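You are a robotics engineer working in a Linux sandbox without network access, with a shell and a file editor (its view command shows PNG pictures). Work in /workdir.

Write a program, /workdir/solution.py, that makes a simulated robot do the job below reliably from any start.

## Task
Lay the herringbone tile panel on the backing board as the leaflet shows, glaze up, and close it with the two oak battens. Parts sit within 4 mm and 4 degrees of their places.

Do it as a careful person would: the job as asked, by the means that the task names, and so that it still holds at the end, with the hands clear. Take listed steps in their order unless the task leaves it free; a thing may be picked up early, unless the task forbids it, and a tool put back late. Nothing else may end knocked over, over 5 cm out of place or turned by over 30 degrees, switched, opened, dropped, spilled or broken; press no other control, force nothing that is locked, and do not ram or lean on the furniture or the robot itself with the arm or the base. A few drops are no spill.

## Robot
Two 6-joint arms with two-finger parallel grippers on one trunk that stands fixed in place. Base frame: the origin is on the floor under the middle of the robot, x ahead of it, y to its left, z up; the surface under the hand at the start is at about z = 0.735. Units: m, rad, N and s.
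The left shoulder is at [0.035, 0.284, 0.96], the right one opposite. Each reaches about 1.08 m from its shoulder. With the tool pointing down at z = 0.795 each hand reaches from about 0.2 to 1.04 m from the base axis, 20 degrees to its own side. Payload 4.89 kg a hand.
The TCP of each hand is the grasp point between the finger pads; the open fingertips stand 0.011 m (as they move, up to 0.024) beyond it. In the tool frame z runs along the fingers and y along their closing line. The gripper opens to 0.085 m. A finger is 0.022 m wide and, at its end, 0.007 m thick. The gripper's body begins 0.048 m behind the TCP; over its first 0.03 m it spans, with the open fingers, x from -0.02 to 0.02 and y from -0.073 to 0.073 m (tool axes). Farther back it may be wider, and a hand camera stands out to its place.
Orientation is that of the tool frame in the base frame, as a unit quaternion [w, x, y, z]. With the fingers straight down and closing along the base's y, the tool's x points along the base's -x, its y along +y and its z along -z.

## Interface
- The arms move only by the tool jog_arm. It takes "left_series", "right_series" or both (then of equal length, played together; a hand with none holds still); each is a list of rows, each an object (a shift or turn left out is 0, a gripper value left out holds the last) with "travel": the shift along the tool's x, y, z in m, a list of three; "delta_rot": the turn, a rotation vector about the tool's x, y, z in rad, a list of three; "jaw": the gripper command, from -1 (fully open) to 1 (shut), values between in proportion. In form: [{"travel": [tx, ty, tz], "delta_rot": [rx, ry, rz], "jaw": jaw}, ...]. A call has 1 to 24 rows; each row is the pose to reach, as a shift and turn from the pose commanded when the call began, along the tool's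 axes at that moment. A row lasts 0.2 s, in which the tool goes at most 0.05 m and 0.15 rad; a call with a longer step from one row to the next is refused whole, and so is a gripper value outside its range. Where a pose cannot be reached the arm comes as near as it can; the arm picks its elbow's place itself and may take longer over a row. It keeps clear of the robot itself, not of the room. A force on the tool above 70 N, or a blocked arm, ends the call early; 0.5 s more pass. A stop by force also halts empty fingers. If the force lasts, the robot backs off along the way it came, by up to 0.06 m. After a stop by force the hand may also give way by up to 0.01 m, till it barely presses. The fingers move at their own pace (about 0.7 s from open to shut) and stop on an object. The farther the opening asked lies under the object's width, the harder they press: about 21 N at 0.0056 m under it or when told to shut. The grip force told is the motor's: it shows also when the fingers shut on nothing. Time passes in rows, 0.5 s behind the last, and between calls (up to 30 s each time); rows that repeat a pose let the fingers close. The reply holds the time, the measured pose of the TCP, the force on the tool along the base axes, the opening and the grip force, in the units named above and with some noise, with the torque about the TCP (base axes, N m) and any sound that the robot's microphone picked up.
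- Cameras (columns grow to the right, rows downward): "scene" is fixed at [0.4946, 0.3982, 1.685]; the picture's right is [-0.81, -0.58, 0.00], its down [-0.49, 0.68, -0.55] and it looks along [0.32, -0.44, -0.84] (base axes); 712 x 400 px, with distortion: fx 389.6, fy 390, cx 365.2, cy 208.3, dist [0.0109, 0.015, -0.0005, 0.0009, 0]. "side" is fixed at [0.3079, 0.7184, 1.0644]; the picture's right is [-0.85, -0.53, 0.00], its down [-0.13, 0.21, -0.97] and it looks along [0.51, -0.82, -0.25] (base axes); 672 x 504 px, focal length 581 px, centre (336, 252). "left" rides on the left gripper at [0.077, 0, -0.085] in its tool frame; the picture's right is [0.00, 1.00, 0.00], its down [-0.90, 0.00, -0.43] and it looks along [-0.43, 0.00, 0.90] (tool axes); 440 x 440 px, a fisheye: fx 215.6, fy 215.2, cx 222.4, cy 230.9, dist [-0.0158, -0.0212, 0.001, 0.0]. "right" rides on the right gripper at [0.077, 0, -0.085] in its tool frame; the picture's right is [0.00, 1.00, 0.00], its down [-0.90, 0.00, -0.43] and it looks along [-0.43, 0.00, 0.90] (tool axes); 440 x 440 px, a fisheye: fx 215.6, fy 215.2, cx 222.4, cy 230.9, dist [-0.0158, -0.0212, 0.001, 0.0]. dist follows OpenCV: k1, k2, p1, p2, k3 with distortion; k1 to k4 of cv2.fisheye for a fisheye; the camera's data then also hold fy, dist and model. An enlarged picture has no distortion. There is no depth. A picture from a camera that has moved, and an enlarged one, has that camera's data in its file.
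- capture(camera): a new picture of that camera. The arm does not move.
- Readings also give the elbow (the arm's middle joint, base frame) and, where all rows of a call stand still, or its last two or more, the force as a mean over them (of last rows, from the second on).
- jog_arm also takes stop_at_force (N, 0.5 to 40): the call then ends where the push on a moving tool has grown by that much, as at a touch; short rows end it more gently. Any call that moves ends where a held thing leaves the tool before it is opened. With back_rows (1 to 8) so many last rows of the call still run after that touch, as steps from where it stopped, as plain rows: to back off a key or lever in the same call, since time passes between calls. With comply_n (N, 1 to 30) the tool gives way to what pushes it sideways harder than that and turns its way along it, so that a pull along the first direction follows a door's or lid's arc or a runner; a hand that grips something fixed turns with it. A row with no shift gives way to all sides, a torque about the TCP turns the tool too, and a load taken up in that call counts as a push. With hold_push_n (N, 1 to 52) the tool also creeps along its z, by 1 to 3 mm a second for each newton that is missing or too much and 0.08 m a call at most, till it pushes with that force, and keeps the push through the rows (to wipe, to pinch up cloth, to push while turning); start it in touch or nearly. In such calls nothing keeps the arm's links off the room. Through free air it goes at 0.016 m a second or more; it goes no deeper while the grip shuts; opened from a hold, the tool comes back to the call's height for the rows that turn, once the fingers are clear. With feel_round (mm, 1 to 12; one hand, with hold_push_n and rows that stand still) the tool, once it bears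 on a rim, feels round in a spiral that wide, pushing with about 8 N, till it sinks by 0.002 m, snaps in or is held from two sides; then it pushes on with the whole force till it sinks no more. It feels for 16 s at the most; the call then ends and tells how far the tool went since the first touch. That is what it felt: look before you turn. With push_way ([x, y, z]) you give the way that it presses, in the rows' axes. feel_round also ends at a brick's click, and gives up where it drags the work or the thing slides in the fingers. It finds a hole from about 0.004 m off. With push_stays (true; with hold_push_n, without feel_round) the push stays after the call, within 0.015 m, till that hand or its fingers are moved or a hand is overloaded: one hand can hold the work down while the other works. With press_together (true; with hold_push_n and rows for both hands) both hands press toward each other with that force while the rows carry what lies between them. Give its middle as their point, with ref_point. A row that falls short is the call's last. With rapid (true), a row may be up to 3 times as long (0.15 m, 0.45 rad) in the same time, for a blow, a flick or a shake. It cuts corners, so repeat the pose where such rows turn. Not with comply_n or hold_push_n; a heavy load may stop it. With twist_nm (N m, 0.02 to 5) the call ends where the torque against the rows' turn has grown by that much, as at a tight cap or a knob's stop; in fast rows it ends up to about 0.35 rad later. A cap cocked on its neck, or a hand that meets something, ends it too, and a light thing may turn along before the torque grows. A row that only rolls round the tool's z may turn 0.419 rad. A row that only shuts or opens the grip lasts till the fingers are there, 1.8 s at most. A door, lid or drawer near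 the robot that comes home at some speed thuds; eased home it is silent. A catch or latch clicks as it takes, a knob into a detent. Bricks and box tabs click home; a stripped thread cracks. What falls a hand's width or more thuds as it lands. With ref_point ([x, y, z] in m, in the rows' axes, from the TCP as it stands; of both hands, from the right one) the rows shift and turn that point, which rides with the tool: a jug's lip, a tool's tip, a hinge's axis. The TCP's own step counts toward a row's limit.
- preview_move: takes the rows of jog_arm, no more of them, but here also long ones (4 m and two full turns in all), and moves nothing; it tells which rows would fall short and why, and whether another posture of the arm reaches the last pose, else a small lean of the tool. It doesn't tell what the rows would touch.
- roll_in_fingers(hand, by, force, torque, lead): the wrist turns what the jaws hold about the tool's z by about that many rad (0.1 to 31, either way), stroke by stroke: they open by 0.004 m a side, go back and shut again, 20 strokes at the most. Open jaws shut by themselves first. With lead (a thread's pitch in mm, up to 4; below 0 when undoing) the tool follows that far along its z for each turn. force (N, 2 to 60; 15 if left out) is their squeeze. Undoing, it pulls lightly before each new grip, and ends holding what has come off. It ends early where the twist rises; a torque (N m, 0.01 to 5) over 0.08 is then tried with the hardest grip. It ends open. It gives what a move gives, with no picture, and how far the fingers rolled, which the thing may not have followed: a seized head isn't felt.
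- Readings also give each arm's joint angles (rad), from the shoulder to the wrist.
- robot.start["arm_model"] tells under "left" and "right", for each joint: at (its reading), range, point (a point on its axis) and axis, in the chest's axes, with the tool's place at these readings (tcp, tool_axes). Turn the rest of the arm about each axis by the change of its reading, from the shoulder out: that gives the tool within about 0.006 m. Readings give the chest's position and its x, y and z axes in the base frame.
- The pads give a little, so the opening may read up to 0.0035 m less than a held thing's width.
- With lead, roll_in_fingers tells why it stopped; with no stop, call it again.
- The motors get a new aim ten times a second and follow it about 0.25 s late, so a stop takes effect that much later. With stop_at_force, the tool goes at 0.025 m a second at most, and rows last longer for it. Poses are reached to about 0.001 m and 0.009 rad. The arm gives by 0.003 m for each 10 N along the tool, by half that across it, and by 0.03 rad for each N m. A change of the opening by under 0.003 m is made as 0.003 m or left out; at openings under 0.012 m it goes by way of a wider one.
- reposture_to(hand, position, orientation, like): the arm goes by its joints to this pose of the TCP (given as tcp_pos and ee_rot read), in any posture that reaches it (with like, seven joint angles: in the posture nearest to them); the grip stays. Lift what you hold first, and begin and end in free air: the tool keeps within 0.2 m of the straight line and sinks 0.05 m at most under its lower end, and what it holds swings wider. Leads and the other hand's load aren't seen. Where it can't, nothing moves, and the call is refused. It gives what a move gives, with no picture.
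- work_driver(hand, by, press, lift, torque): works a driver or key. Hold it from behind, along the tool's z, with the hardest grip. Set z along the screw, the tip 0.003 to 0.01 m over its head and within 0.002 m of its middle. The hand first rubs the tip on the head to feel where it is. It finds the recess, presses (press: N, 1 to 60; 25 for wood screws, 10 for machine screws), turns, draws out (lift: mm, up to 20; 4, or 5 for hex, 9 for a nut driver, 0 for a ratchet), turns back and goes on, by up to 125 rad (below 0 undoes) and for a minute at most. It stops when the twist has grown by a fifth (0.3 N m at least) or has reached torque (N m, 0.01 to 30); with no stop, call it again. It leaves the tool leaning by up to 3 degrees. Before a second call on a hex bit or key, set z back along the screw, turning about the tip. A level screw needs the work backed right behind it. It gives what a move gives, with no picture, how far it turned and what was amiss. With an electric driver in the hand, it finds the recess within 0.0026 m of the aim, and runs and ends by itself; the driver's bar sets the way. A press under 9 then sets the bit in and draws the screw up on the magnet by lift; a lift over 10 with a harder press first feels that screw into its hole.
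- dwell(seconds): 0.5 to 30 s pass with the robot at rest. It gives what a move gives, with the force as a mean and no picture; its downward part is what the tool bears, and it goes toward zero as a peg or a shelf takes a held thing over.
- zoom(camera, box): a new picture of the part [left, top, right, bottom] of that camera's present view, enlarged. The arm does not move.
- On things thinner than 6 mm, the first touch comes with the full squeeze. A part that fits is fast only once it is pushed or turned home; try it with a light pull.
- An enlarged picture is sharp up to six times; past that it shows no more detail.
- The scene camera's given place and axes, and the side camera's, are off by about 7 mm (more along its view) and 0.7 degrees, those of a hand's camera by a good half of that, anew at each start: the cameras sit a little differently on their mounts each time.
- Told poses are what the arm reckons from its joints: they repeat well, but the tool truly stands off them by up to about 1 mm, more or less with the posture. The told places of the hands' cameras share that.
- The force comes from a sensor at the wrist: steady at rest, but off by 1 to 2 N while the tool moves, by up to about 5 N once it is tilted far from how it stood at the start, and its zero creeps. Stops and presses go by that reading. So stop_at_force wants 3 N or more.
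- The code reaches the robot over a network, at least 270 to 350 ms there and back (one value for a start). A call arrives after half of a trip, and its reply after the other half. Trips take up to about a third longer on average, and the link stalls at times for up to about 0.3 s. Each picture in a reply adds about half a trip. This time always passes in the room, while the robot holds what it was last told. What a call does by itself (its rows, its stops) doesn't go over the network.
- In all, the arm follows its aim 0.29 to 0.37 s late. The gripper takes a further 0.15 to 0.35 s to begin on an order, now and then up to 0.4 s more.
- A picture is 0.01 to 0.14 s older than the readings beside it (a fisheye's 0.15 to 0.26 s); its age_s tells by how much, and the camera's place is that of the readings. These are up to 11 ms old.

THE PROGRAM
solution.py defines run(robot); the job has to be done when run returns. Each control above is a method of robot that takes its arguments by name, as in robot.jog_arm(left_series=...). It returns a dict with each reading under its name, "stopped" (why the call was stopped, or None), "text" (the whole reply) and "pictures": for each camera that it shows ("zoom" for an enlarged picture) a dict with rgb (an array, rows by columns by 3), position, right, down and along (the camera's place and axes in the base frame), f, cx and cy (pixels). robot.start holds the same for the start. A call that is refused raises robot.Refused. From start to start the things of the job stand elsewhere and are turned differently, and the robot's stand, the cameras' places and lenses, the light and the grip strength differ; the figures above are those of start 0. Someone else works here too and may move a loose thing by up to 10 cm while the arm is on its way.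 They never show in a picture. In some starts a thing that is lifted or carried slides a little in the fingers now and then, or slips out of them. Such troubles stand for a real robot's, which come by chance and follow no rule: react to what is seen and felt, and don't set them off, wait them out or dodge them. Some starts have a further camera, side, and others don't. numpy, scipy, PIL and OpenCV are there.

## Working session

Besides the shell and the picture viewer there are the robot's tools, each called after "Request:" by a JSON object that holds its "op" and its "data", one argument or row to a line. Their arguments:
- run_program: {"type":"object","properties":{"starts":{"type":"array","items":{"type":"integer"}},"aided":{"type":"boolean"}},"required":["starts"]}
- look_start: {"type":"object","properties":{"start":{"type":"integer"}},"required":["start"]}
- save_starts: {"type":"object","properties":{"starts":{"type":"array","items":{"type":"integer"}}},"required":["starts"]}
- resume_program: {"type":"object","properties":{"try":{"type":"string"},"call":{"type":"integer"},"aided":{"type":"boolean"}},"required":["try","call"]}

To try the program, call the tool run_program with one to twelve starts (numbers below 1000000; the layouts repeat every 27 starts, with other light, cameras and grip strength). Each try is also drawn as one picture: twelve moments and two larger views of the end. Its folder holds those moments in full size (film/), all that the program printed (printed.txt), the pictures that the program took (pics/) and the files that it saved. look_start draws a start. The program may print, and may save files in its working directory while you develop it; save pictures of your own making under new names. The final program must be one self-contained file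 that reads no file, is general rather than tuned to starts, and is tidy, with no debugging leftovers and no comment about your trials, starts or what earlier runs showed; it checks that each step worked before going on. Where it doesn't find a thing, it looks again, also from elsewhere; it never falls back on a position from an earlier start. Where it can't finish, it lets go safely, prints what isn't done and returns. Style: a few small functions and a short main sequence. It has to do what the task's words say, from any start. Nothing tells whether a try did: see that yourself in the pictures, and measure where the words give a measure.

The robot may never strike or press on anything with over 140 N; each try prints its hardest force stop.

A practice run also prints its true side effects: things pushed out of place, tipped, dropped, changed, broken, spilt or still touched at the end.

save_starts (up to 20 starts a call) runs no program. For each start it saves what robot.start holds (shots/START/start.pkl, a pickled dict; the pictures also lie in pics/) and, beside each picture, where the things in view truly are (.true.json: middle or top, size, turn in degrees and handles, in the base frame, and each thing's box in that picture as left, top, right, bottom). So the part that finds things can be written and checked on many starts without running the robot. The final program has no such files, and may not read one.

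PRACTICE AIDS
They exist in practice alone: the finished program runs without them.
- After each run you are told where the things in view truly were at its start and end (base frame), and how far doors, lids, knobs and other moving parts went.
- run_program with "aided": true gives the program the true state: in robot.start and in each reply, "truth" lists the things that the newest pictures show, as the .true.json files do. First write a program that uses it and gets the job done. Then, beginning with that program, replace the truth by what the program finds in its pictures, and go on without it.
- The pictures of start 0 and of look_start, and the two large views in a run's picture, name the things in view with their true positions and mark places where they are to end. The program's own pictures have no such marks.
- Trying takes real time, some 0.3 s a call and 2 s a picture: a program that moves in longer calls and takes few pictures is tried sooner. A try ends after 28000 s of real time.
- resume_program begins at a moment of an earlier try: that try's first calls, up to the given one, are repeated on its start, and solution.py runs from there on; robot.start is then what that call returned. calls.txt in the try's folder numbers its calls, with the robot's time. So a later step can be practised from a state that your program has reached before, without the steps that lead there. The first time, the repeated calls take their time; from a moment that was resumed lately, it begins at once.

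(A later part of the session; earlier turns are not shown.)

```bash
cd /workdir; cat final.sh; cat build.sh; ls; wc -l solution.py; sed -n 1,420p solution.py
```

```text
cd /workdir; cat src/[a-e]_*.py | grep -v '#D$' | sed 's/PLACES\[len(fitter.bench.laid):\]/PLACES/' > solution.py; python -c "import solution"; wc -l solution.py
cd /workdir; cat src/[a-e]_*.py src/dev.py src/tail.py > solution.py; python -c "import solution"
build.sh
cover.py
e1.py
ed.py
ends.py
final.sh
leaf.py
lib0.py
mont.py
off.py
pics
plan_test.py
plotlay.py
resume.py
runs
shots
slides.py
solution.py
src
src_v1
src_v2
src_v3
src_v4
src_v5
start0
stats.py
t1.py
t10.py
t11.py
t12.py
t13.py
t14.py
t15.py
t16.py
t17.py
t18.py
t19.py
t2.py
t20.py
t21.py
t22.py
t23.py
t24.py
t25.py
t26.py
t27.py
t28.py
t29.py
t3.py
t30.py
t31.py
t32.py
t33.py
t34.py
t4.py
t5.py
t6.py
t7.py
t8.py
t9.py
tr.py
v
vis0.py
vis1.py
1215 solution.py
"""Lays the herringbone tile panel on its backing board and closes it with the two oak battens.

Each tile is gripped from above, set down just beside its place, where the fingers have room,
and slid home with a fingertip. The battens go onto their pegs last.

The ground that a thing covers is a box: (x, y, yaw, length, width).
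A hand's height is that of its fingertips.
"""
from collections import Counter
from contextlib import suppress
from dataclasses import dataclass, replace
from functools import partial
from itertools import product

import cv2
import numpy as np
from scipy import ndimage
from scipy.optimize import least_squares
from scipy.spatial import Delaunay
from scipy.spatial.transform import Rotation

TABLE, FLOOR, THICK = 0.735, 0.749, 0.018  # table top; board's floor; tiles, rails and battens
PANEL = FLOOR + THICK
TRAVEL = PANEL + 0.020  # a hand's height at which what it holds clears the panel
DEEP, SHALLOW = 0.002, 0.009  # fingertips above the underside of a gripped part
LEEWAY = 0.005  # the room that is left round a tile as it is set down on the board
CELL, JOINT, RAIL, PEG = 0.040, 0.0008, 0.020, 0.0085
HOLE_SHARE = 0.703  # of a batten's length that lies between its two holes
SLAB = np.array([0, 0, 0, 0.240, 0.320])
LEAFLET = np.array([0.240, 0, 0, 0.200, 0.560])  # the ground behind the board that is kept clear of
CAMERA = np.array([0.077, 0, -0.085])  # a hand's camera in its tool frame
NORMALS = np.array([[1.0, 0], [0, 1], [-1, 0], [0, -1]])

# The leaflet's steps 2 to 7: colour, first column and row from the rails' corner, columns, rows.
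PATTERN = [
    ("cream", 0, 0, 1, 1), ("green", 1, 0, 3, 1), ("green", 0, 1, 3, 1),
    ("green", 0, 2, 2, 1), ("green", 0, 3, 1, 1), ("cream", 0, 4, 1, 1),
    ("cream", 1, 3, 1, 2), ("cream", 2, 2, 1, 3), ("cream", 3, 1, 1, 3),
    ("cream", 4, 0, 1, 3), ("cream", 5, 0, 1, 2), ("cream", 6, 0, 1, 1),
    ("green", 6, 1, 1, 1), ("green", 5, 2, 2, 1), ("green", 4, 3, 3, 1),
    ("green", 3, 4, 3, 1), ("cream", 6, 4, 1, 1),
]

AHEAD = np.array([0.85, -0.05])  # where the search for the board begins

# Views of one side of the table: ahead of and beside the board's middle, distance, the hand's yaw.
SURVEY = [(-0.06, 0.05, 0.16, 0), (-0.17, 0.08, 0.16, 0), (-0.13, 0.33, 0.16, 0),
          (0.03, 0.33, 0.16, 0), (0.19, 0.37, 0.16, 0), (0.12, 0.22, 0.16, 0),
          (-0.03, 0.30, 0.11, 1.6), (-0.07, 0.28, 0.11, 2.6), (-0.05, 0.30, 0.11, -1.6)]
SHIFTS = 0, 0.08, -0.12  # how far outward these views are taken, the first time and when repeated

# How far a part is likely to be from where it is expected: along, across, yaw, up, pitch, roll.
LYING = np.array([0.005, 0.005, 0.05, 0, 0, 0])
ROUGHLY = np.array([0.005, 0.005, 0.05, 0.005, 0, 0])
RESTING = np.array([0.003, 0.003, 0.002, 0, 0, 0])
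HELD = np.array([0.004, 0.0008, 0.004, 0.0025, 0.08, 0])
FALLEN = np.array([0.005, 0.005, 0.07, 0.004, 0.2, 0.2])


class Mishap(Exception):
    """A step did not go as planned; the robot looks again and tries anew."""


class Stuck(Exception):
    """The job cannot be finished."""


@dataclass(eq=False)
class Part:
    """A tile or batten, or the place for one; base is the height of its underside's middle."""
    colour: str
    box: np.ndarray
    base: float = FLOOR
    tilt: tuple = (0.0, 0.0)

    @property
    def kind(self):
        return self.colour, round(self.box[3] * 100)

    @property
    def top(self):
        return self.base + THICK

    @property
    def flat(self):
        return self.base in (TABLE, FLOOR)

    @property
    def period(self):
        return np.pi / 2 if self.box[3] == self.box[4] else np.pi

    def frame(self):
        """The middle and the axes of its top."""
        axes = Rotation.from_euler("ZYX", [self.box[2], *self.tilt]).as_matrix()
        return np.r_[self.box[:2], self.top], axes

    def holes(self):
        return to_world(self.box, [[end * HOLE_SHARE * self.box[3] / 2, 0] for end in (-1, 1)])

    def points(self, xy):
        middle, axes = self.frame()
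        return middle + xy @ axes[:, :2].T

    def moved(self, by):
        box = np.r_[to_world(self.box, by[:3]), self.box[3:]]
        return Part(self.colour, box, self.base + by[3], tuple(self.tilt + by[4:]))


# ---------------------------------------------------------------- geometry

def turn(angle):
    return np.array([[np.cos(angle), -np.sin(angle)], [np.sin(angle), np.cos(angle)]])


def wrap(angle, period):
    return (angle + period / 2) % period - period / 2


def apart(a, b):
    return np.hypot(a[..., 0] - b[..., 0], a[..., 1] - b[..., 1])


def to_world(frame, things):
    """Points or boxes given in a box's own frame, in the frame that this box is given in."""
    out = np.array(things, float)
    out[..., :2] = frame[:2] + out[..., :2] @ turn(frame[2]).T
    out[..., 2:3] += frame[2]
    return out


def to_local(frame, things):
    out = np.array(things, float)
    out[..., :2] = (out[..., :2] - frame[:2]) @ turn(frame[2])
    out[..., 2:3] -= frame[2]
    return out


def corners(box):
    return to_world(box, np.array([[1, 1], [-1, 1], [-1, -1], [1, -1]]) * box[3:] / 2)


def boxes(xy, yaw=0.0, length=0.0, width=0.0):
    return np.stack(np.broadcast_arrays(xy[..., 0], xy[..., 1], yaw, length, width), -1)


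def grid(xs, ys):
    return np.stack(np.meshgrid(xs, ys), -1)


def clearance(these, others):
    """How far each of these boxes stays from the nearest of the others; below 0 they overlap."""
    def beyond_sides(a, b):
        x, y, yaw, length, width = np.moveaxis(a, -1, 0)
        bx, by, b_yaw, b_length, b_width = np.moveaxis(b, -1, 0)
        cos, sin = abs(np.cos(b_yaw - yaw)), abs(np.sin(b_yaw - yaw))
        ahead = abs((bx - x) * np.cos(yaw) + (by - y) * np.sin(yaw))
        aside = abs((by - y) * np.cos(yaw) - (bx - x) * np.sin(yaw))
        return np.maximum(ahead - (length + b_length * cos + b_width * sin) / 2,
                          aside - (width + b_length * sin + b_width * cos) / 2)

    a, b = np.asarray(these)[..., None, :], np.reshape(others, (-1, 5))
    return np.maximum(beyond_sides(a, b), beyond_sides(b, a)).min(-1, initial=1)


def with_fingers(box):
    """The ground that the fingers cover when they hold a box by its middle."""
    return boxes(box, box[..., 2], 0.022, box[..., 4] + 0.014)


def on_board(left, far, across, deep, joint=0.0):
    """The box, in the board's frame, that starts so far from the left and the far rail."""
    middle = CORNER - [far + deep / 2, left + across / 2]
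    length, width = max(across, deep) - joint, min(across, deep) - joint
    return boxes(middle, np.pi / 2 * (across > deep), length, width)


CORNER = SLAB[3:] / 2 - RAIL
RAILS = [on_board(-RAIL, -RAIL, SLAB[4], RAIL), on_board(-RAIL, -RAIL, RAIL, SLAB[3])]
TILE_PLACES = [Part(colour, on_board(*CELL * np.array(cells), JOINT)) for colour, *cells in PATTERN]
BATTEN_PLACES = [Part("oak", on_board(0.28, 0, RAIL, 0.2, JOINT)),
                 Part("oak", on_board(0, 0.2, 0.3, RAIL, JOINT))]
PLACES = TILE_PLACES + BATTEN_PLACES
SIZES = {place.kind: tuple(place.box[3:]) for place in PLACES}
PEGS = [boxes(hole, 0, PEG, PEG) for place in BATTEN_PLACES for hole in place.holes()]


# ---------------------------------------------------------------- vision

class View:
    """A picture of a hand's fisheye camera, to be read at points of the room."""

    def __init__(self, picture, tcp, tool, gap, mount):
        self.picture, self.tcp, self.tool, self.gap = picture, tcp, tool, gap
        self.rgb = picture["rgb"].astype(np.float32)
        self.remount(mount)

    def remount(self, mount):
        """Correct the camera's told place by a shift and a turn along its own axes."""
        told = np.array([self.picture[axis] for axis in ("right", "down", "along")])
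        self.eye = self.picture["position"] + mount[:3] @ told
        self.axes = Rotation.from_rotvec(mount[3:]).as_matrix() @ told

    def hidden(self, rays):
        """Which rays meet the gripper's own fingers or body."""
        eye, rays = (self.eye - self.tcp) @ self.tool, rays @ self.tool
        tip, hit = 0.026 - 0.013 * (self.gap / 0.085) ** 3, False
        for x in 0.014, 0, -0.013:
            share = (x - eye[0]) / np.minimum(rays[..., 0], -1e-6)
            y, z = abs(eye[1] + share * rays[..., 1]) - self.gap / 2, eye[2] + share * rays[..., 2]
            inner = -0.002 - np.maximum(0, -0.024 - z)
            outer = 0.013 + 2.5 * np.maximum(0, tip - 0.025 - z)
            hit = hit | (share < 1) & ((z < -0.046) | (z < tip) & (y > inner) & (y < outer))
        return hit

    def sample(self, points):
        """The colours of a grid of points, and which of them are in sight."""
        pic, rays = self.picture, points - self.eye
        right, down, along = np.moveaxis(rays @ self.axes.T, -1, 0)
        radius = np.hypot(right, down) + 1e-9
        angle = np.arctan2(radius, along)
        gain = angle * np.polyval([*pic["dist"][::-1], 1], angle ** 2) / radius
        u, v = pic["f"] * gain * right + pic["cx"] - 0.5, pic["fy"] * gain * down + pic["cy"] - 0.5
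        seen = (angle < 1.02) & (np.minimum(u, v) > 2) & (np.maximum(u, v) < len(self.rgb) - 3)
        rgb = cv2.remap(self.rgb, np.float32(u), np.float32(v), cv2.INTER_CUBIC)
        return np.maximum(rgb, 5), seen & ~self.hidden(rays)

    def from_above(self, middle, half, z, pixel):
        """A square of the plane at height z: its points, their tones, and which are in sight."""
        steps = np.arange(-round(half / pixel), round(half / pixel) + 1) * pixel
        xy = grid(steps + middle[0], steps + middle[1])
        rgb, seen = self.sample(np.dstack([xy, np.full(xy.shape[:2], z)]))
        return xy, tones(rgb), seen

    def face(self, part, rim=0.005):
        """The tones that are in sight on a part's top, and their share of it."""
        xs, ys = (np.arange(rim - side / 2, side / 2 - rim, 0.002) for side in part.box[3:])
        rgb, seen = self.sample(part.points(grid(xs, ys)))
        return tones(rgb)[seen], seen.mean()


def tones(rgb):
    """Brightness, redness and blueness, as logarithms."""
    red, green, blue = np.moveaxis(np.log(rgb), -1, 0)
    return np.stack([green, red - green, blue - green], -1)


def outline_score(lines, w, h):
    """How clearly an upright box, 2 w by 2 h pixels, shows all its sides round each pixel."""
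    upright, level = cv2.blur(lines.clip(0), (1, 2 * h - 3)), cv2.blur((-lines).clip(0), (2 * w - 3, 1))
    sides = [np.roll(upright, w, 1), np.roll(upright, -w, 1), np.roll(level, h, 0), np.roll(level, -h, 0)]
    return 0.7 * np.minimum.reduce(sides) + 0.075 * sum(sides)


def find_outlines(view, middle, half, z, sizes, least, pixel=0.0015):
    """Boxes of the given sizes that show an edge on all four sides."""
    xy, tone, seen = view.from_above(middle, half + np.hypot(*max(sizes)) / 2, z, pixel)
    image, n = np.float32(tone * [1, 2, 2]), len(xy)
    seen = cv2.erode(np.uint8(seen), np.ones((3, 3)))
    best, yaws = np.zeros((2, len(sizes), n, n), np.float32)
    for degrees in range(0, 90, 3):
        spin = cv2.getRotationMatrix2D(((n - 1) / 2, (n - 1) / 2), degrees, 1)
        turned = cv2.warpAffine(image, spin, (n, n))
        dx = np.linalg.norm(cv2.blur(cv2.Sobel(turned, -1, 1, 0), (1, 5)), axis=-1)
        dy = np.linalg.norm(cv2.blur(cv2.Sobel(turned, -1, 0, 1), (5, 1)), axis=-1)
        lines = np.tanh(dx - dy) * cv2.warpAffine(seen, spin, (n, n), flags=cv2.INTER_NEAREST)
        for i, size in enumerate(sizes):
            for quarter in range(len(set(size))):
                score = outline_score(lines, *(round(side / 2 / pixel) for side in np.roll(size, quarter)))
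                score = cv2.warpAffine(score, spin, (n, n), flags=cv2.WARP_INVERSE_MAP | cv2.INTER_LINEAR)
                better = score > best[i]
                best[i][better], yaws[i][better] = score[better], np.radians(degrees + 90 * quarter)
    peaks = (best == ndimage.maximum_filter(best, (1, 11, 11))) & (best > least) & (apart(xy, middle) < half)
    return [boxes(xy[row, column], yaws[i, row, column], *sizes[i]) for i, row, column in np.argwhere(peaks)]


def find_holes(view, middle, half, z):
    """The middles of small dark round spots."""
    xy, tone, seen = view.from_above(middle, half, z, 0.001)
    light = cv2.GaussianBlur(np.float32(tone[..., 0]), (0, 0), 0.8)
    dark = cv2.morphologyEx(light, cv2.MORPH_BLACKHAT, cv2.getStructuringElement(cv2.MORPH_ELLIPSE, (13, 13)))
    _, labels, stats, _ = cv2.connectedComponentsWithStats(np.uint8(dark > 0.3), connectivity=4)
    spots = [labels == i for i, (_, _, w, h, area) in enumerate(stats) if max(w, h) < 14 and area > 25]
    return [xy[spot].mean(0) for spot in spots if seen[ndimage.binary_dilation(spot, iterations=2)].all()]


def shows_hole(view, batten):
    """Whether a picture shows a hole where the batten should have one in its top."""
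    return any(apart(hole, spot) < 0.004
               for spot in batten.holes() for hole in find_holes(view, spot, 0.03, batten.top))


def guess_parts(view, middle, half, base, kinds=None, least=0.3):
    """What may be parts of these kinds, by their outlines, or battens, by their holes."""
    kinds = kinds or [place.kind for place in TILE_PLACES]
    outlines = find_outlines(view, middle, half, base + THICK, list({SIZES[kind] for kind in kinds}), least)
    guesses = [Part(kind[0], box, base) for box in outlines
               for kind in sorted(set(kinds)) if SIZES[kind] == tuple(box[3:])]
    holes = find_holes(view, middle, half + 0.1, base + THICK)
    return guesses + [Part("oak", boxes((a + b) / 2, np.arctan2(*(b - a)[::-1]), *place.box[3:]), base)
                      for i, a in enumerate(holes) for b in holes[:i]
                      for place in BATTEN_PLACES if abs(apart(a, b) / apart(*place.holes()) - 1) < 0.04]


def outline(part):
    """A part's edges, each as the side it faces, its distance from the middle, its depth below the top."""
    return [(side, part.box[3 + side % 2] / 2, 0) for side in range(4)]


def edge_rays(view, part, edge, reach):
    """Rays to the first clear change of colour near an edge, and how many were sought."""
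    side, distance, below = edge
    span = part.box[4 - side % 2] / 2 - 0.003 - min(reach / 2, 0.003)
    count = int(np.clip(span / 0.004, 5, 20))
    outward = distance + np.arange(-reach - 0.003, reach + 0.003, 0.00025)
    strip = grid(outward, np.linspace(-span, span, 5 * count)) @ turn(side * np.pi / 2).T
    points = part.points(strip) - [0, 0, below]
    points, rgb, seen = (a.reshape(count, 5, *a.shape[1:]).mean(1) for a in (points, *view.sample(points)))
    change = ndimage.gaussian_filter1d(rgb, 2, axis=1, order=1)
    change = np.linalg.norm(2.5 * change - 1.5 * change.mean(-1, keepdims=True), axis=-1)
    found = []
    for line, strength, clear, faint in zip(points, change, seen == 1, rgb.mean((1, 2)).clip(60, 150) / 60):
        inner = (strength * clear)[11:-11]
        peaks = (inner > strength[10:-12]) & (inner >= strength[12:-10])
        peaks &= inner > max(inner.max() / 2, faint)
        at = peaks.argmax() + 11
        if peaks.any() and clear[at - 8:at + 8].all():
            before, peak, after = strength[at - 1:at + 2]
            between = (before - after) / (2 * (before + after) - 4 * peak)
            found.append(line[at] + between * (line[at + 1] - line[at]))
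    return np.reshape(found, (-1, 3)) - view.eye, count


def fit(view, part, likely, reaches, edges=None):
    """A part moved to where a picture shows its edges, and the share of each edge that it shows."""
    def misfit(change):
        middle, axes = part.moved(change * likely).frame()
        eye, ways = (view.eye - middle) @ axes, rays @ axes
        xy = eye[:2] - ways[:, :2] * ((eye[2] + below) / ways[:, 2])[:, None]
        return (xy * NORMALS[sides.astype(int)]).sum(1) - distances

    edges, change = edges or outline(part), np.zeros(6)
    for reach in reaches:
        found, counts = zip(*(edge_rays(view, part.moved(change * likely), edge, reach) for edge in edges))
        rays, which = np.concatenate(found), np.repeat(range(len(edges)), [len(rays) for rays in found])
        sides, distances, below = np.array(edges)[which].T
        weights = rays[:, 2] ** 2 / (rays ** 2).sum(1) / max(0.0004, reach / 8)
        change = least_squares(lambda change: np.r_[weights * misfit(change), 0.3 * change],
                               change, bounds=(-4, 4), loss="cauchy", ftol=1e-4).x
    support = np.bincount(which[abs(misfit(change)) < 0.0013], minlength=len(edges)) / counts
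    return part.moved(change * likely), support


def both_ways(support):
    """The support of the better side, along the axis that has less of it."""
    return min(support[::2].max(), support[1::2].max())


def colours_of(view, part, grey):
    """What a part's top may be made of; in a glare, both glazes look alike."""
    tone, share = view.face(part)
    if share < 0.6:
        return []
    (dull, green, _), (_, red, _), (bright, reddest, _) = np.percentile(tone - grey, [5, 50, 95], axis=0)
    looks = {"green": green < -0.05 and reddest < 0.03,
             "cream": green > -0.14 and reddest < 0.1 and dull > 0 and bright - dull < 0.4,
             "oak": red > 0.08 and dull < 0.15}
    return [colour for colour in looks if looks[colour]]


def shows_whole(part, support):
    """Whether enough of a part's edges are seen; oak stands out less from the table."""
    if part.colour == "oak":
        return support[1::2].mean() > 0.4 and support[::2].max() > 0.35
    return support.min() > 0.35 and support.mean() > 0.7


def confirm(view, guesses, grey, likely=LYING, reaches=(0.004, 0.002)):
    """The guesses that have the right colour and fit their edges, the clearest first."""
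    found = []
    for guess in guesses:
        if guess.colour in colours_of(view, replace(guess, box=guess.box * [1, 1, 1, 0.85, 0.85]), grey):
            part, support = fit(view, guess, likely, reaches)
            if shows_whole(part, support) and colours_of(view, part, grey) == [part.colour]:
                found.append((support.mean(), part))
    return [part for _, part in sorted(found, key=lambda pair: -pair[0])]


def track(view, part, grey, starts=((0, 0, 0),)):
    """A known part, fitted from the best of several starts; no support if it has another colour."""
    fits = []
    for start in starts:
        fits.append(fit(view, part.moved(np.r_[start, 0, 0, 0]), LYING, (0.005, 0.003, 0.002)))
        if fits[-1][1].min() > 0.75:
            break
    seen, support = max(fits, key=lambda pair: pair[1].sum())
    return seen, support * (part.colour in (colours_of(view, seen, grey) or [part.colour]))


def fit_board(view, board, likely=RESTING, reaches=(0.004, 0.002)):
    """The board, by the inner edges of its rails and the free edges of its floor, where these show."""
    edges = [(2, -CORNER[0], 0), (3, -CORNER[1], 0), (2, SLAB[3] / 2, THICK), (3, SLAB[4] / 2, THICK)]
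    part, support = fit(view, Part("board", board), likely, reaches, edges)
    shown = [edge for edge, share in zip(edges, support) if share > 0.3]
    if 0 < len(shown) < len(edges):
        part, _ = fit(view, Part("board", board), likely, reaches, shown)
    return part.box if shown else board, support


def guess_board(view, middle, laid):
    """Where the board may be: its bare floor is bluer, its green tiles are greener than all round them."""
    def contrast(shade, area):
        inside, outside = (cv2.filter2D(seen * shade.clip(-0.3, 0.3), -1, mask / max(mask.sum(), 1))
                           / cv2.filter2D(seen * 1.0, -1, mask / max(mask.sum(), 1)).clip(0.6)
                           for mask in (area, ndimage.binary_dilation(area, iterations=4) & ~area))
        return (inside - outside) * area.sum()

    xy, tone, seen = view.from_above(middle, 0.4, (FLOOR + PANEL) / 2 if laid else FLOOR, 0.004)
    light, red, blue = np.moveaxis(tone - np.median(tone[seen], 0), -1, 0)
    steps, guesses = np.arange(-52, 53) * 0.004, []
    for yaw in np.arange(-0.8, 0.81, 0.04):
```

```bash
cd /workdir; sed -n 420,820p solution.py
```

```text
    for yaw in np.arange(-0.8, 0.81, 0.04):
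        spots = boxes(grid(steps, steps) @ turn(yaw))
        bare = (clearance(spots, SLAB) < 0) & (clearance(spots, RAILS + [place.box for place in laid]) > 0)
        green = clearance(spots, [place.box for place in laid if place.colour == "green"]) < 0.001
        score = (contrast(blue * (light > -0.8), bare) + contrast(-red, green)) * (apart(xy, middle) < 0.2)
        guesses.append((score.max(), boxes(xy.reshape(-1, 2)[score.argmax()], yaw, *SLAB[3:])))
    return max(guesses, key=lambda pair: pair[0])[1]


def find_board(view, middle, laid):
    """The board, wherever it lies near a point, and the share of each edge that shows."""
    board, support = fit_board(view, guess_board(view, middle, laid), ROUGHLY, (0.009, 0.005, 0.003))
    return board, support


def find_mount(sightings, mount):
    """The camera's mounting with which parts that were seen from several sides coincide, and how nearly."""
    spots = np.reshape([part.box for _, part in sightings], (-1, 5))
    same = (apart(spots[:, None], spots) < 0.03) & (spots[:, None, 3] == spots[:, 3])
    rays = [view.axes @ (part.frame()[0] - view.eye) for view, part in sightings]

    def scatter(mount):
        for view in {view for view, _ in sightings}:
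            view.remount(mount)
        ways = [ray @ view.axes for ray, (view, _) in zip(rays, sightings)]
        xy = np.reshape([view.eye[:2] + way[:2] * (TABLE + THICK - view.eye[2]) / way[2]
                         for way, (view, _) in zip(ways, sightings)], (-1, 2))
        return (xy - same @ xy / same.sum(1, keepdims=True))[same.sum(1) > 1]

    mount = least_squares(lambda mount: np.r_[scatter(mount).ravel(), mount * np.repeat([0.05, 0.03], 3)],
                          mount, loss="soft_l1", f_scale=0.0005, x_scale="jac").x
    return mount, np.hypot(*scatter(mount).T)

# ---------------------------------------------------------------- the arms

class Hand:
    """One arm. A pose is the fingertips' position, the yaw, and a lean about x and y."""
    TIP, OPEN = 0.024, 0.085

    def __init__(self, robot, side):
        self.robot, self.side = robot, side
        self.base = np.array(robot.start["arm_model"][side]["point"][0][:2])
        self.sign = np.sign(self.base[1])
        self.mount, self.skews, self.grey, self.lane = np.zeros(6), [], np.zeros(3), np.inf
        self.held, self.hold, self.aim, self.view = None, DEEP, np.zeros(6), None
        self.read(robot.start)
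        self.aim = self.pose

    def read(self, reply):
        self.gap, self.tcp = reply[self.side + "_finger_gap"], np.array(reply[self.side + "_tcp_pos"])
        self.tool = Rotation.from_quat(np.roll(reply[self.side + "_ee_rot"], -1)).as_matrix()
        lean = np.cross(self.tool[:, 2], [0, 0, 1]) / np.sinc(np.arccos(min(1, -self.tool[2, 2])) / np.pi)
        x, y, _ = Rotation.from_rotvec(-lean).apply(-self.tool[:, 0])
        yaw = self.aim[3] + wrap(np.arctan2(y, x) - self.aim[3], 2 * np.pi)
        self.pose = np.r_[self.tcp + self.TIP * self.tool[:, 2], yaw, lean[:2]]

    def reaches(self, xy, z=TRAVEL, lean=0.0, back=0.0, spare=0.0):
        """Whether the fingertips get to `back` before a point, leaning outward, with a bent elbow."""
        tool = 0.266 + back
        ahead = np.sqrt(np.maximum((apart(xy, self.base) - tool * np.sin(lean)) ** 2 - 0.134 ** 2, 0))
        above = z + tool * np.cos(lean) - 0.96
        return np.hypot(ahead - 0.1 * np.cos(lean), above - 0.1 * np.sin(lean)) < 0.80 - spare

    def least_lean(self, xy, z, back=0.0):
        leans = np.r_[0, np.arange(0.1, 0.79, 0.02)]
        fits = self.reaches(xy, z, leans, back)
        return leans[fits.argmax() if fits.any() else -1]

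    def bearing(self, xy):
        return np.arctan2(xy[1] - self.base[1], xy[0] - self.base[0])

    def yaw_near(self, yaw):
        """The hand's nearest yaw with the fingers' closing line as at this one."""
        return self.aim[3] + wrap(yaw - self.aim[3], np.pi)

    def stance(self, xy, z, yaw=None, lean=0.0, back=0.0):
        """The pose that points the fingers at a point from `back` away."""
        outward = turn(self.bearing(xy))[:, 0]
        return np.r_[xy[:2] - back * np.sin(lean) * outward, z + back * np.cos(lean),
                     self.bearing(xy) if yaw is None else yaw, lean * outward[1], -lean * outward[0]]

    def tool_frame(self, pose):
        spin = Rotation.from_rotvec([*pose[4:], 0]) * Rotation.from_rotvec([0, 0, pose[3]])
        axes = spin.as_matrix() * [-1, 1, -1]
        return pose[:3] - self.TIP * axes[:, 2], axes

    def move(self, goal, gap=None, step=0.04, feel=None):
        """Go straight to a pose. Returns whether something stopped the hand on the way."""
        way = goal - self.aim
        count = int(max(np.linalg.norm(way[:3]) / step, (abs(way[3]) + np.hypot(*way[4:])) / 0.14)) + 1
        path = self.aim + np.linspace(0, 1, count + 1)[1:, None] * way
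        options = {"stop_at_force": feel} if feel else {}
        for leg in np.split(path, range(24, count, 24)):
            origin, axes = self.tool_frame(self.aim)
            rows = [{"travel": ((tcp - origin) @ axes).tolist(),
                     "delta_rot": Rotation.from_matrix(axes.T @ tool).as_rotvec().tolist()}
                    for tcp, tool in map(self.tool_frame, leg)]
            if gap is not None:
                rows[0]["jaw"] = 1 - 2 * min(gap / self.OPEN, 1)
            reply = self.robot.jog_arm(**{self.side + "_series": rows}, **options)
            self.read(reply)
            self.aim = self.pose if reply["stopped"] else leg[-1]
            if self.held and self.gap < self.held.box[4] - 0.006:
                self.held = None
                raise Mishap("the part slipped out of the fingers")
            if reply["stopped"]:
                return True
        return False

    def to_height(self, z, **options):
        return self.move(np.r_[self.aim[:2], z, self.aim[3:]], **options)

    def lower(self, z, expected, feel=4):
        """Go down gently to z or to a touch. Returns whether the hand got as low as expected."""
        for _ in range(2):
            self.to_height(z, step=0.0025, feel=feel)
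            if self.pose[2] < expected:
                return True
        return False

    def rise(self, z=TRAVEL):
        if self.aim[2] < z - 0.004:
            self.to_height(z)

    def grip(self, gap):
        self.move(self.aim, gap)

    def travel(self, goal, gap=None):
        """Go to a pose above the parts, keeping to the lane in front of the leaflet."""
        self.rise()
        near, far = sorted([self.aim, goal], key=lambda pose: pose[0])
        roundabout = far[0] > self.lane + 0.08 and abs(near[1] - far[1]) > 0.06
        for stop in [np.r_[min(near[0], self.lane), far[1:]]] * int(roundabout) + [goal] * 3:
            if self.move(stop, gap):
                raise Mishap("the hand was stopped on its way")
            miss = self.pose - stop
            self.aim = stop + 0.6 * miss
            if stop is goal and abs(miss[:3]).max() < 0.0015 and abs(miss[3:]).max() < 0.01:
                break
        if gap is not None and abs(self.gap - gap) > 0.002:
            self.grip(gap)

    def lift(self):
        """Raise the held part clear of the panel and of where it lay, unless it is caught."""
        start, clear = self.aim, TRAVEL + self.hold - DEEP + 0.005 * (self.held.colour == "oak")
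        if self.to_height(max(clear, start[2] + 0.015), step=0.005, feel=10):
            self.move(start, step=0.005, feel=20)
            self.let_go()
            raise Mishap("the part is caught")

    def as_gripped(self):
        """The held part, where it would be if it sat in the middle of the fingers."""
        box = boxes(self.pose, self.pose[3], *self.held.box[3:])
        return Part(self.held.colour, box, self.pose[2] - self.hold)

    def let_go(self):
        self.held = None
        self.grip(self.gap + 0.005)

    def bring(self, goal, along=0.0):
        """Take the held part, whose middle sits so far along from the fingers, level to a box."""
        yaw = self.yaw_near(goal[2])
        x, y, yaw = to_world(np.r_[goal[:2], yaw if abs(yaw) < 2 else wrap(yaw, np.pi)], [-along, 0, 0])
        self.travel(np.array([x, y, self.aim[2], yaw, 0, 0]))

    def look(self):
        """A picture, placed to agree with the hand's readings. A held part's sides count as in sight."""
        picture = self.robot.capture(camera=self.side)["pictures"][self.side]
        self.skews.append(picture["position"] - self.tcp - self.tool @ CAMERA)
        picture = {**picture, "position": picture["position"] - np.mean(self.skews, 0)}
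        self.view = View(picture, self.tcp, self.tool, self.gap + (0.014 if self.held else 0), self.mount)
        return self.view

    def look_at(self, xy, back, yaw=None):
        """A picture of a point on the table, with the open fingers `back` away from it."""
        z = TABLE + THICK
        self.travel(self.stance(xy, z, yaw, self.least_lean(xy, z, back), back), self.OPEN)
        return self.look()

    def park(self):
        pose = np.array([0.5, 0.48 * self.sign, 0.95, 0, 0, 0])
        if apart(self.aim, pose) > 0.01:
            self.rise(TRAVEL + 0.04)
            self.travel(pose)


# ---------------------------------------------------------------- what lies where, and what can go where

class Bench:
    """The board, the loose parts and the places that are filled, as last seen."""

    def __init__(self, board):
        self.board, self.ground, self.leaflet = board, None, None
        self.loose, self.laid, self.shunned, self.leeway = [], [], [], LEEWAY

    def where(self, place, inward=0.0):
        return to_world(self.board, place.box + [inward, inward, 0, 0, 0])

    def missing(self):
        wanted = Counter(place.kind for place in PLACES if place not in self.laid)
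        return wanted - Counter(part.kind for part in self.loose)

    def level(self, box):
        """The height of what bears a part that lies flat there."""
        return FLOOR if clearance(boxes(box), self.board) < 0 else TABLE

    def above(self, z, without=None):
        """The boxes of the board and of the loose parts that rise above a height."""
        built = to_world(self.board, RAILS + PEGS + [place.box for place in self.laid])
        fixed = [self.board] if z < FLOOR else list(built) if z < PANEL else []
        return fixed + [part.box for part in self.loose if part is not without and part.top > z]

    def obstacles(self, z, without=None):
        return self.above(z + 0.002, without) + [self.leaflet]

    def on_table(self, spots):
        """Whether boxes lie within the ground that the board and the parts took up at first."""
        ways = np.stack([np.cos(spots[..., 2]), np.sin(spots[..., 2])], -1)
        along = 0.3 * (spots[..., 3:4] - spots[..., 4:]) * ways
        ends = np.array([spots[..., :2] + along, spots[..., :2] - along])
        return (self.ground.find_simplex(ends) >= 0).all(0)

    def mark_ground(self):
        self.ground = Delaunay(np.r_[corners(self.board), [part.box[:2] for part in self.loose]])
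        self.leaflet = to_world(self.board, LEAFLET)

    def notice(self, view, grey, middle, half):
        """Take in the loose parts that a picture shows near a point, and return them."""
        known, self.loose = self.loose, []
        near = [part for part in known if apart(part.box, middle) < half]
        tracked = [track(view, part, grey) for part in near if part.flat]
        levels = [TABLE, FLOOR] if clearance(boxes(middle), self.board) < half else [TABLE]
        guesses = [guess for base in levels for guess in guess_parts(view, middle, half, base)
                   if base == self.level(guess.box) and self.has_room(guess)]
        for part in confirm(view, guesses, grey) + [pair[0] for pair in tracked if shows_whole(*pair)]:
            if any(old.kind == ("green", part.kind[1]) and apart(old.box, part.box) < 0.006 for old in known):
                part.colour = "green"  # glare whitens a green tile, but nothing makes a cream one look green
            if part.base == self.level(part.box) and self.has_room(part):
                self.loose.append(part)
        seen = list(self.loose)
        self.loose += [part for part in known if (part.flat or part not in near)
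                       and clearance(part.box, [new.box for new in seen]) > -0.005]
        if self.ground and self.missing():
            seen += self.notice_fallen(view, grey, middle, half, [part for part in near if not part.flat])
        return seen

    def notice_fallen(self, view, grey, middle, half, guesses):
        """Take in missing parts that lean, lie on something else or have rolled over."""
        for base in np.arange(TABLE, PANEL + 0.005, 0.008):
            guesses += guess_parts(view, middle, half, base, list(self.missing()), 0.2)
        guesses = [guess for guess in guesses if guess.kind in self.missing() and not self.known_wood(guess)]
        seen = []
        for part in confirm(view, guesses, grey, FALLEN, (0.008, 0.004, 0.002)):
            if abs(part.base - self.level(part.box)) < 0.0045:
                part = Part(part.colour, part.box, self.level(part.box))
            if part.base >= self.level(part.box) and part.kind in self.missing() and self.has_room(part):
                self.loose.append(part)
                seen.append(part)
        return seen

    def known_wood(self, part):
        """Whether what looks like a batten is only a stretch of a rail or of another batten."""
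        wood = [*to_world(self.board, RAILS + [place.box for place in self.laid if place.colour == "oak"]),
                *(other.box for other in self.loose if other.colour == "oak")]
        return part.colour == "oak" and clearance(boxes(part.holes()), wood).max() < 0.008

    def has_room(self, part):
        """Whether nothing else is known to be where a part seems to be."""
        return clearance(part.box, self.above(part.top - 0.006)) > -0.005

    def forget(self, part):
        self.loose = [other for other in self.loose if other is not part]

    def shun(self, spot):
        """Keep off a spot where a part did not go down; on the board, leave more room next time."""
        if spot.base == TABLE:
            self.shunned.append(spot.box)
        else:
            self.leeway += 0.002

    def settle(self, part, place):
        self.forget(part)
        self.laid.append(place)
        self.leeway = LEEWAY

    def grasp(self, part):
        """The yaw of the hand that leaves most room beside the fingers, and that room."""
        yaws = wrap(part.box[2] + np.arange(0, 3, part.period), np.pi)
        others = self.obstacles(part.base if part.flat else part.base + SHALLOW + 0.002, part)
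        rooms = clearance(with_fingers(boxes(part.box, yaws, *part.box[3:])), others)
        best = np.argmax(np.minimum(rooms, 0.012) - 0.001 * abs(yaws))
        return yaws[best], rooms[best]

    def slides_home(self, spots, place, part, graze=0.0005):
        """Whether tiles at these spots of the board have a free way to a place."""
        shares = np.linspace(0.2, 1, 5).reshape(5, *[1] * spots.ndim)
        way = self.where(place) + shares * (spots - self.where(place)) * [1, 1, 0, 0, 0]
        return clearance(way, self.obstacles(FLOOR, part)).min(0) > -graze

    def lies_beside(self, part, place):
        """Whether a tile lies on the board so that it only has to be slid into a place."""
        home = self.where(place)
        near = apart(part.box, home) < 0.12 and abs(wrap(part.box[2] - home[2], part.period)) < 0.15
        tile_on_board = part.base == FLOOR and part.colour != "oak"
        return tile_on_board and near and self.slides_home(part.box, place, part, 0.003)

    def landing(self, hand, part, place):
        """Where a hand can set a tile down beside its place; the last one is let into its gap."""
        offsets = grid(np.r_[2:20, 20:100:4], np.arange(2, 20)).reshape(-1, 2) / 1000
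        yaws = place.box[2] + np.arange(0, 3, place.period)
        local = boxes(place.box[:2] - offsets, yaws[:, None], *place.box[3:]).reshape(-1, 5)
        spots, others = to_world(self.board, local), self.obstacles(FLOOR, part)
        room = clearance(spots, others)
        if place is not TILE_PLACES[-1]:
            room = np.minimum(room, clearance(with_fingers(spots), others) - 0.002)
        usable = (room > 0.0028) & hand.reaches(spots) & (abs(local[:, :2]) < CORNER).all(1)
        usable &= self.slides_home(spots, place, part)
        score = np.where(usable, np.minimum(room, self.leeway) - 0.1 * apart(local, place.box), -1)
        return Part(part.colour, spots[score.argmax()]) if usable.any() else None

    def push_spot(self, box, axis, widest, part):
        """Where the fingers, spread as wide as may be, fit behind a tile; both in the board's frame."""
        depth, side = np.ptp(corners(box), axis=0)[[axis, 1 - axis]]
        spreads, shifts = np.meshgrid(np.arange(0.014, widest, 0.01), np.arange(-0.011, 0.012, 0.001))
        xy = box[:2] - NORMALS[axis] * (depth / 2 + 0.014) + shifts[..., None] * NORMALS[1 - axis]
        spots = boxes(xy, axis * np.pi / 2, 0.022, spreads)
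        usable = clearance(to_world(self.board, spots), self.obstacles(FLOOR, part)) > 0.002
        usable &= abs(shifts) + spreads / 2 < side / 2 - 0.003
        return spots[usable][(spreads - 4 * abs(shifts))[usable].argmax()] if usable.any() else None

    def free_spot(self, part, hands, liking):
        """The best liked spot of the table, clear of everything, that these hands reach."""
        low, high = self.ground.min_bound, self.ground.max_bound
        xy = grid(*(np.arange(low[i], high[i], 0.01) for i in range(2))).reshape(-1, 2)
        spots = boxes(xy, np.array([[0], [np.pi / 2]]), *part.box[3:]).reshape(-1, 5)
        spots = spots[self.on_table(spots) & np.all([hand.reaches(spots, spare=0.008) for hand in hands], 0)]
        others = self.obstacles(TABLE, part) + self.shunned
        room = np.minimum(clearance(spots, others), clearance(with_fingers(spots), others) - 0.002)
        score = np.where(room > 0.006, np.minimum(room, 0.02) + 0.03 * liking(spots), -1)
        return Part(part.colour, spots[score.argmax()], TABLE) if (score > -1).any() else None

    def drag_goal(self, hand, part):
        """The nearest spot to which a part can be slid in a straight line and then be gripped."""
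        lengths, angles = np.arange(0.005, 0.26, 0.005), np.radians(np.arange(0, 360, 10))
        xy = part.box[:2] + lengths[:, None, None] * np.c_[np.cos(angles), np.sin(angles)]
        spots, others = boxes(xy, *part.box[2:]), self.obstacles(self.level(part.box), part)
        free = [clearance(spots, other) > min(0.005, clearance(part.box, other) - 0.0005) for other in others]
        room = np.max([clearance(with_fingers(spots + [0, 0, yaw, 0, 0]), others)
                       for yaw in np.arange(0, 3, part.period)], 0)
        borne = clearance(boxes(xy), self.board) < -0.01 if part.base == FLOOR else self.on_table(spots)
        free_all_the_way = np.logical_and.accumulate(np.all(free, 0))
        good = free_all_the_way & borne & (room > 0.009) & hand.reaches(xy, spare=0.008)
        cost = np.where(good, lengths[:, None] - 2 * np.minimum(clearance(spots, others), 0.02), 1)
        return spots.reshape(-1, 5)[cost.argmin()] if good.any() else None


# ---------------------------------------------------------------- the work

class Fitter:
    """The robot at its bench."""

    def __init__(self, robot):
        self.hands = [Hand(robot, "right"), Hand(robot, "left")]
        self.hand, self.bench = self.hands[0], None

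    def use(self, hand):
        for other in self.hands:
            if other is not hand:
                other.park()
        self.hand = hand
        return hand

    def nearest_hand(self, xy):
        return min(self.hands, key=lambda hand: apart(hand.base, xy))

    # looking

    def board_views(self, near):
        """Pictures of where the board should be, each with the point that it looks at, until one will do."""
        for shift in (0, 0), (-0.04, -0.14), (-0.02, 0.14), (0.04, -0.04), (-0.11, 0.04):
            middle = near[:2] + shift
            hand = self.use(self.hand if self.hand.reaches(middle, lean=0.4) else self.nearest_hand(middle))
            yield hand.look_at(middle, 0.18, 0), middle
        raise Stuck("the backing board was not found")

    def find_bare_board(self, near, shows):
        for view, middle in self.board_views(near):
            board, support = find_board(view, middle, [])
            if shows(support):
                return fit_board(view, board)[0]

    def check_board(self):
        """Take in where the board lies now."""
        bench = self.bench
        for view, middle in self.board_views(bench.board):
            board, support = fit_board(view, bench.board)
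            if support[:2].min() < 0.35 and both_ways(support) < 0.6:
                board, support = find_board(view, middle, bench.laid)
                if max(support[:2].min(), support[1:].min()) < 0.35 or support.mean() < 0.6:
                    continue
            bench.board = board
```

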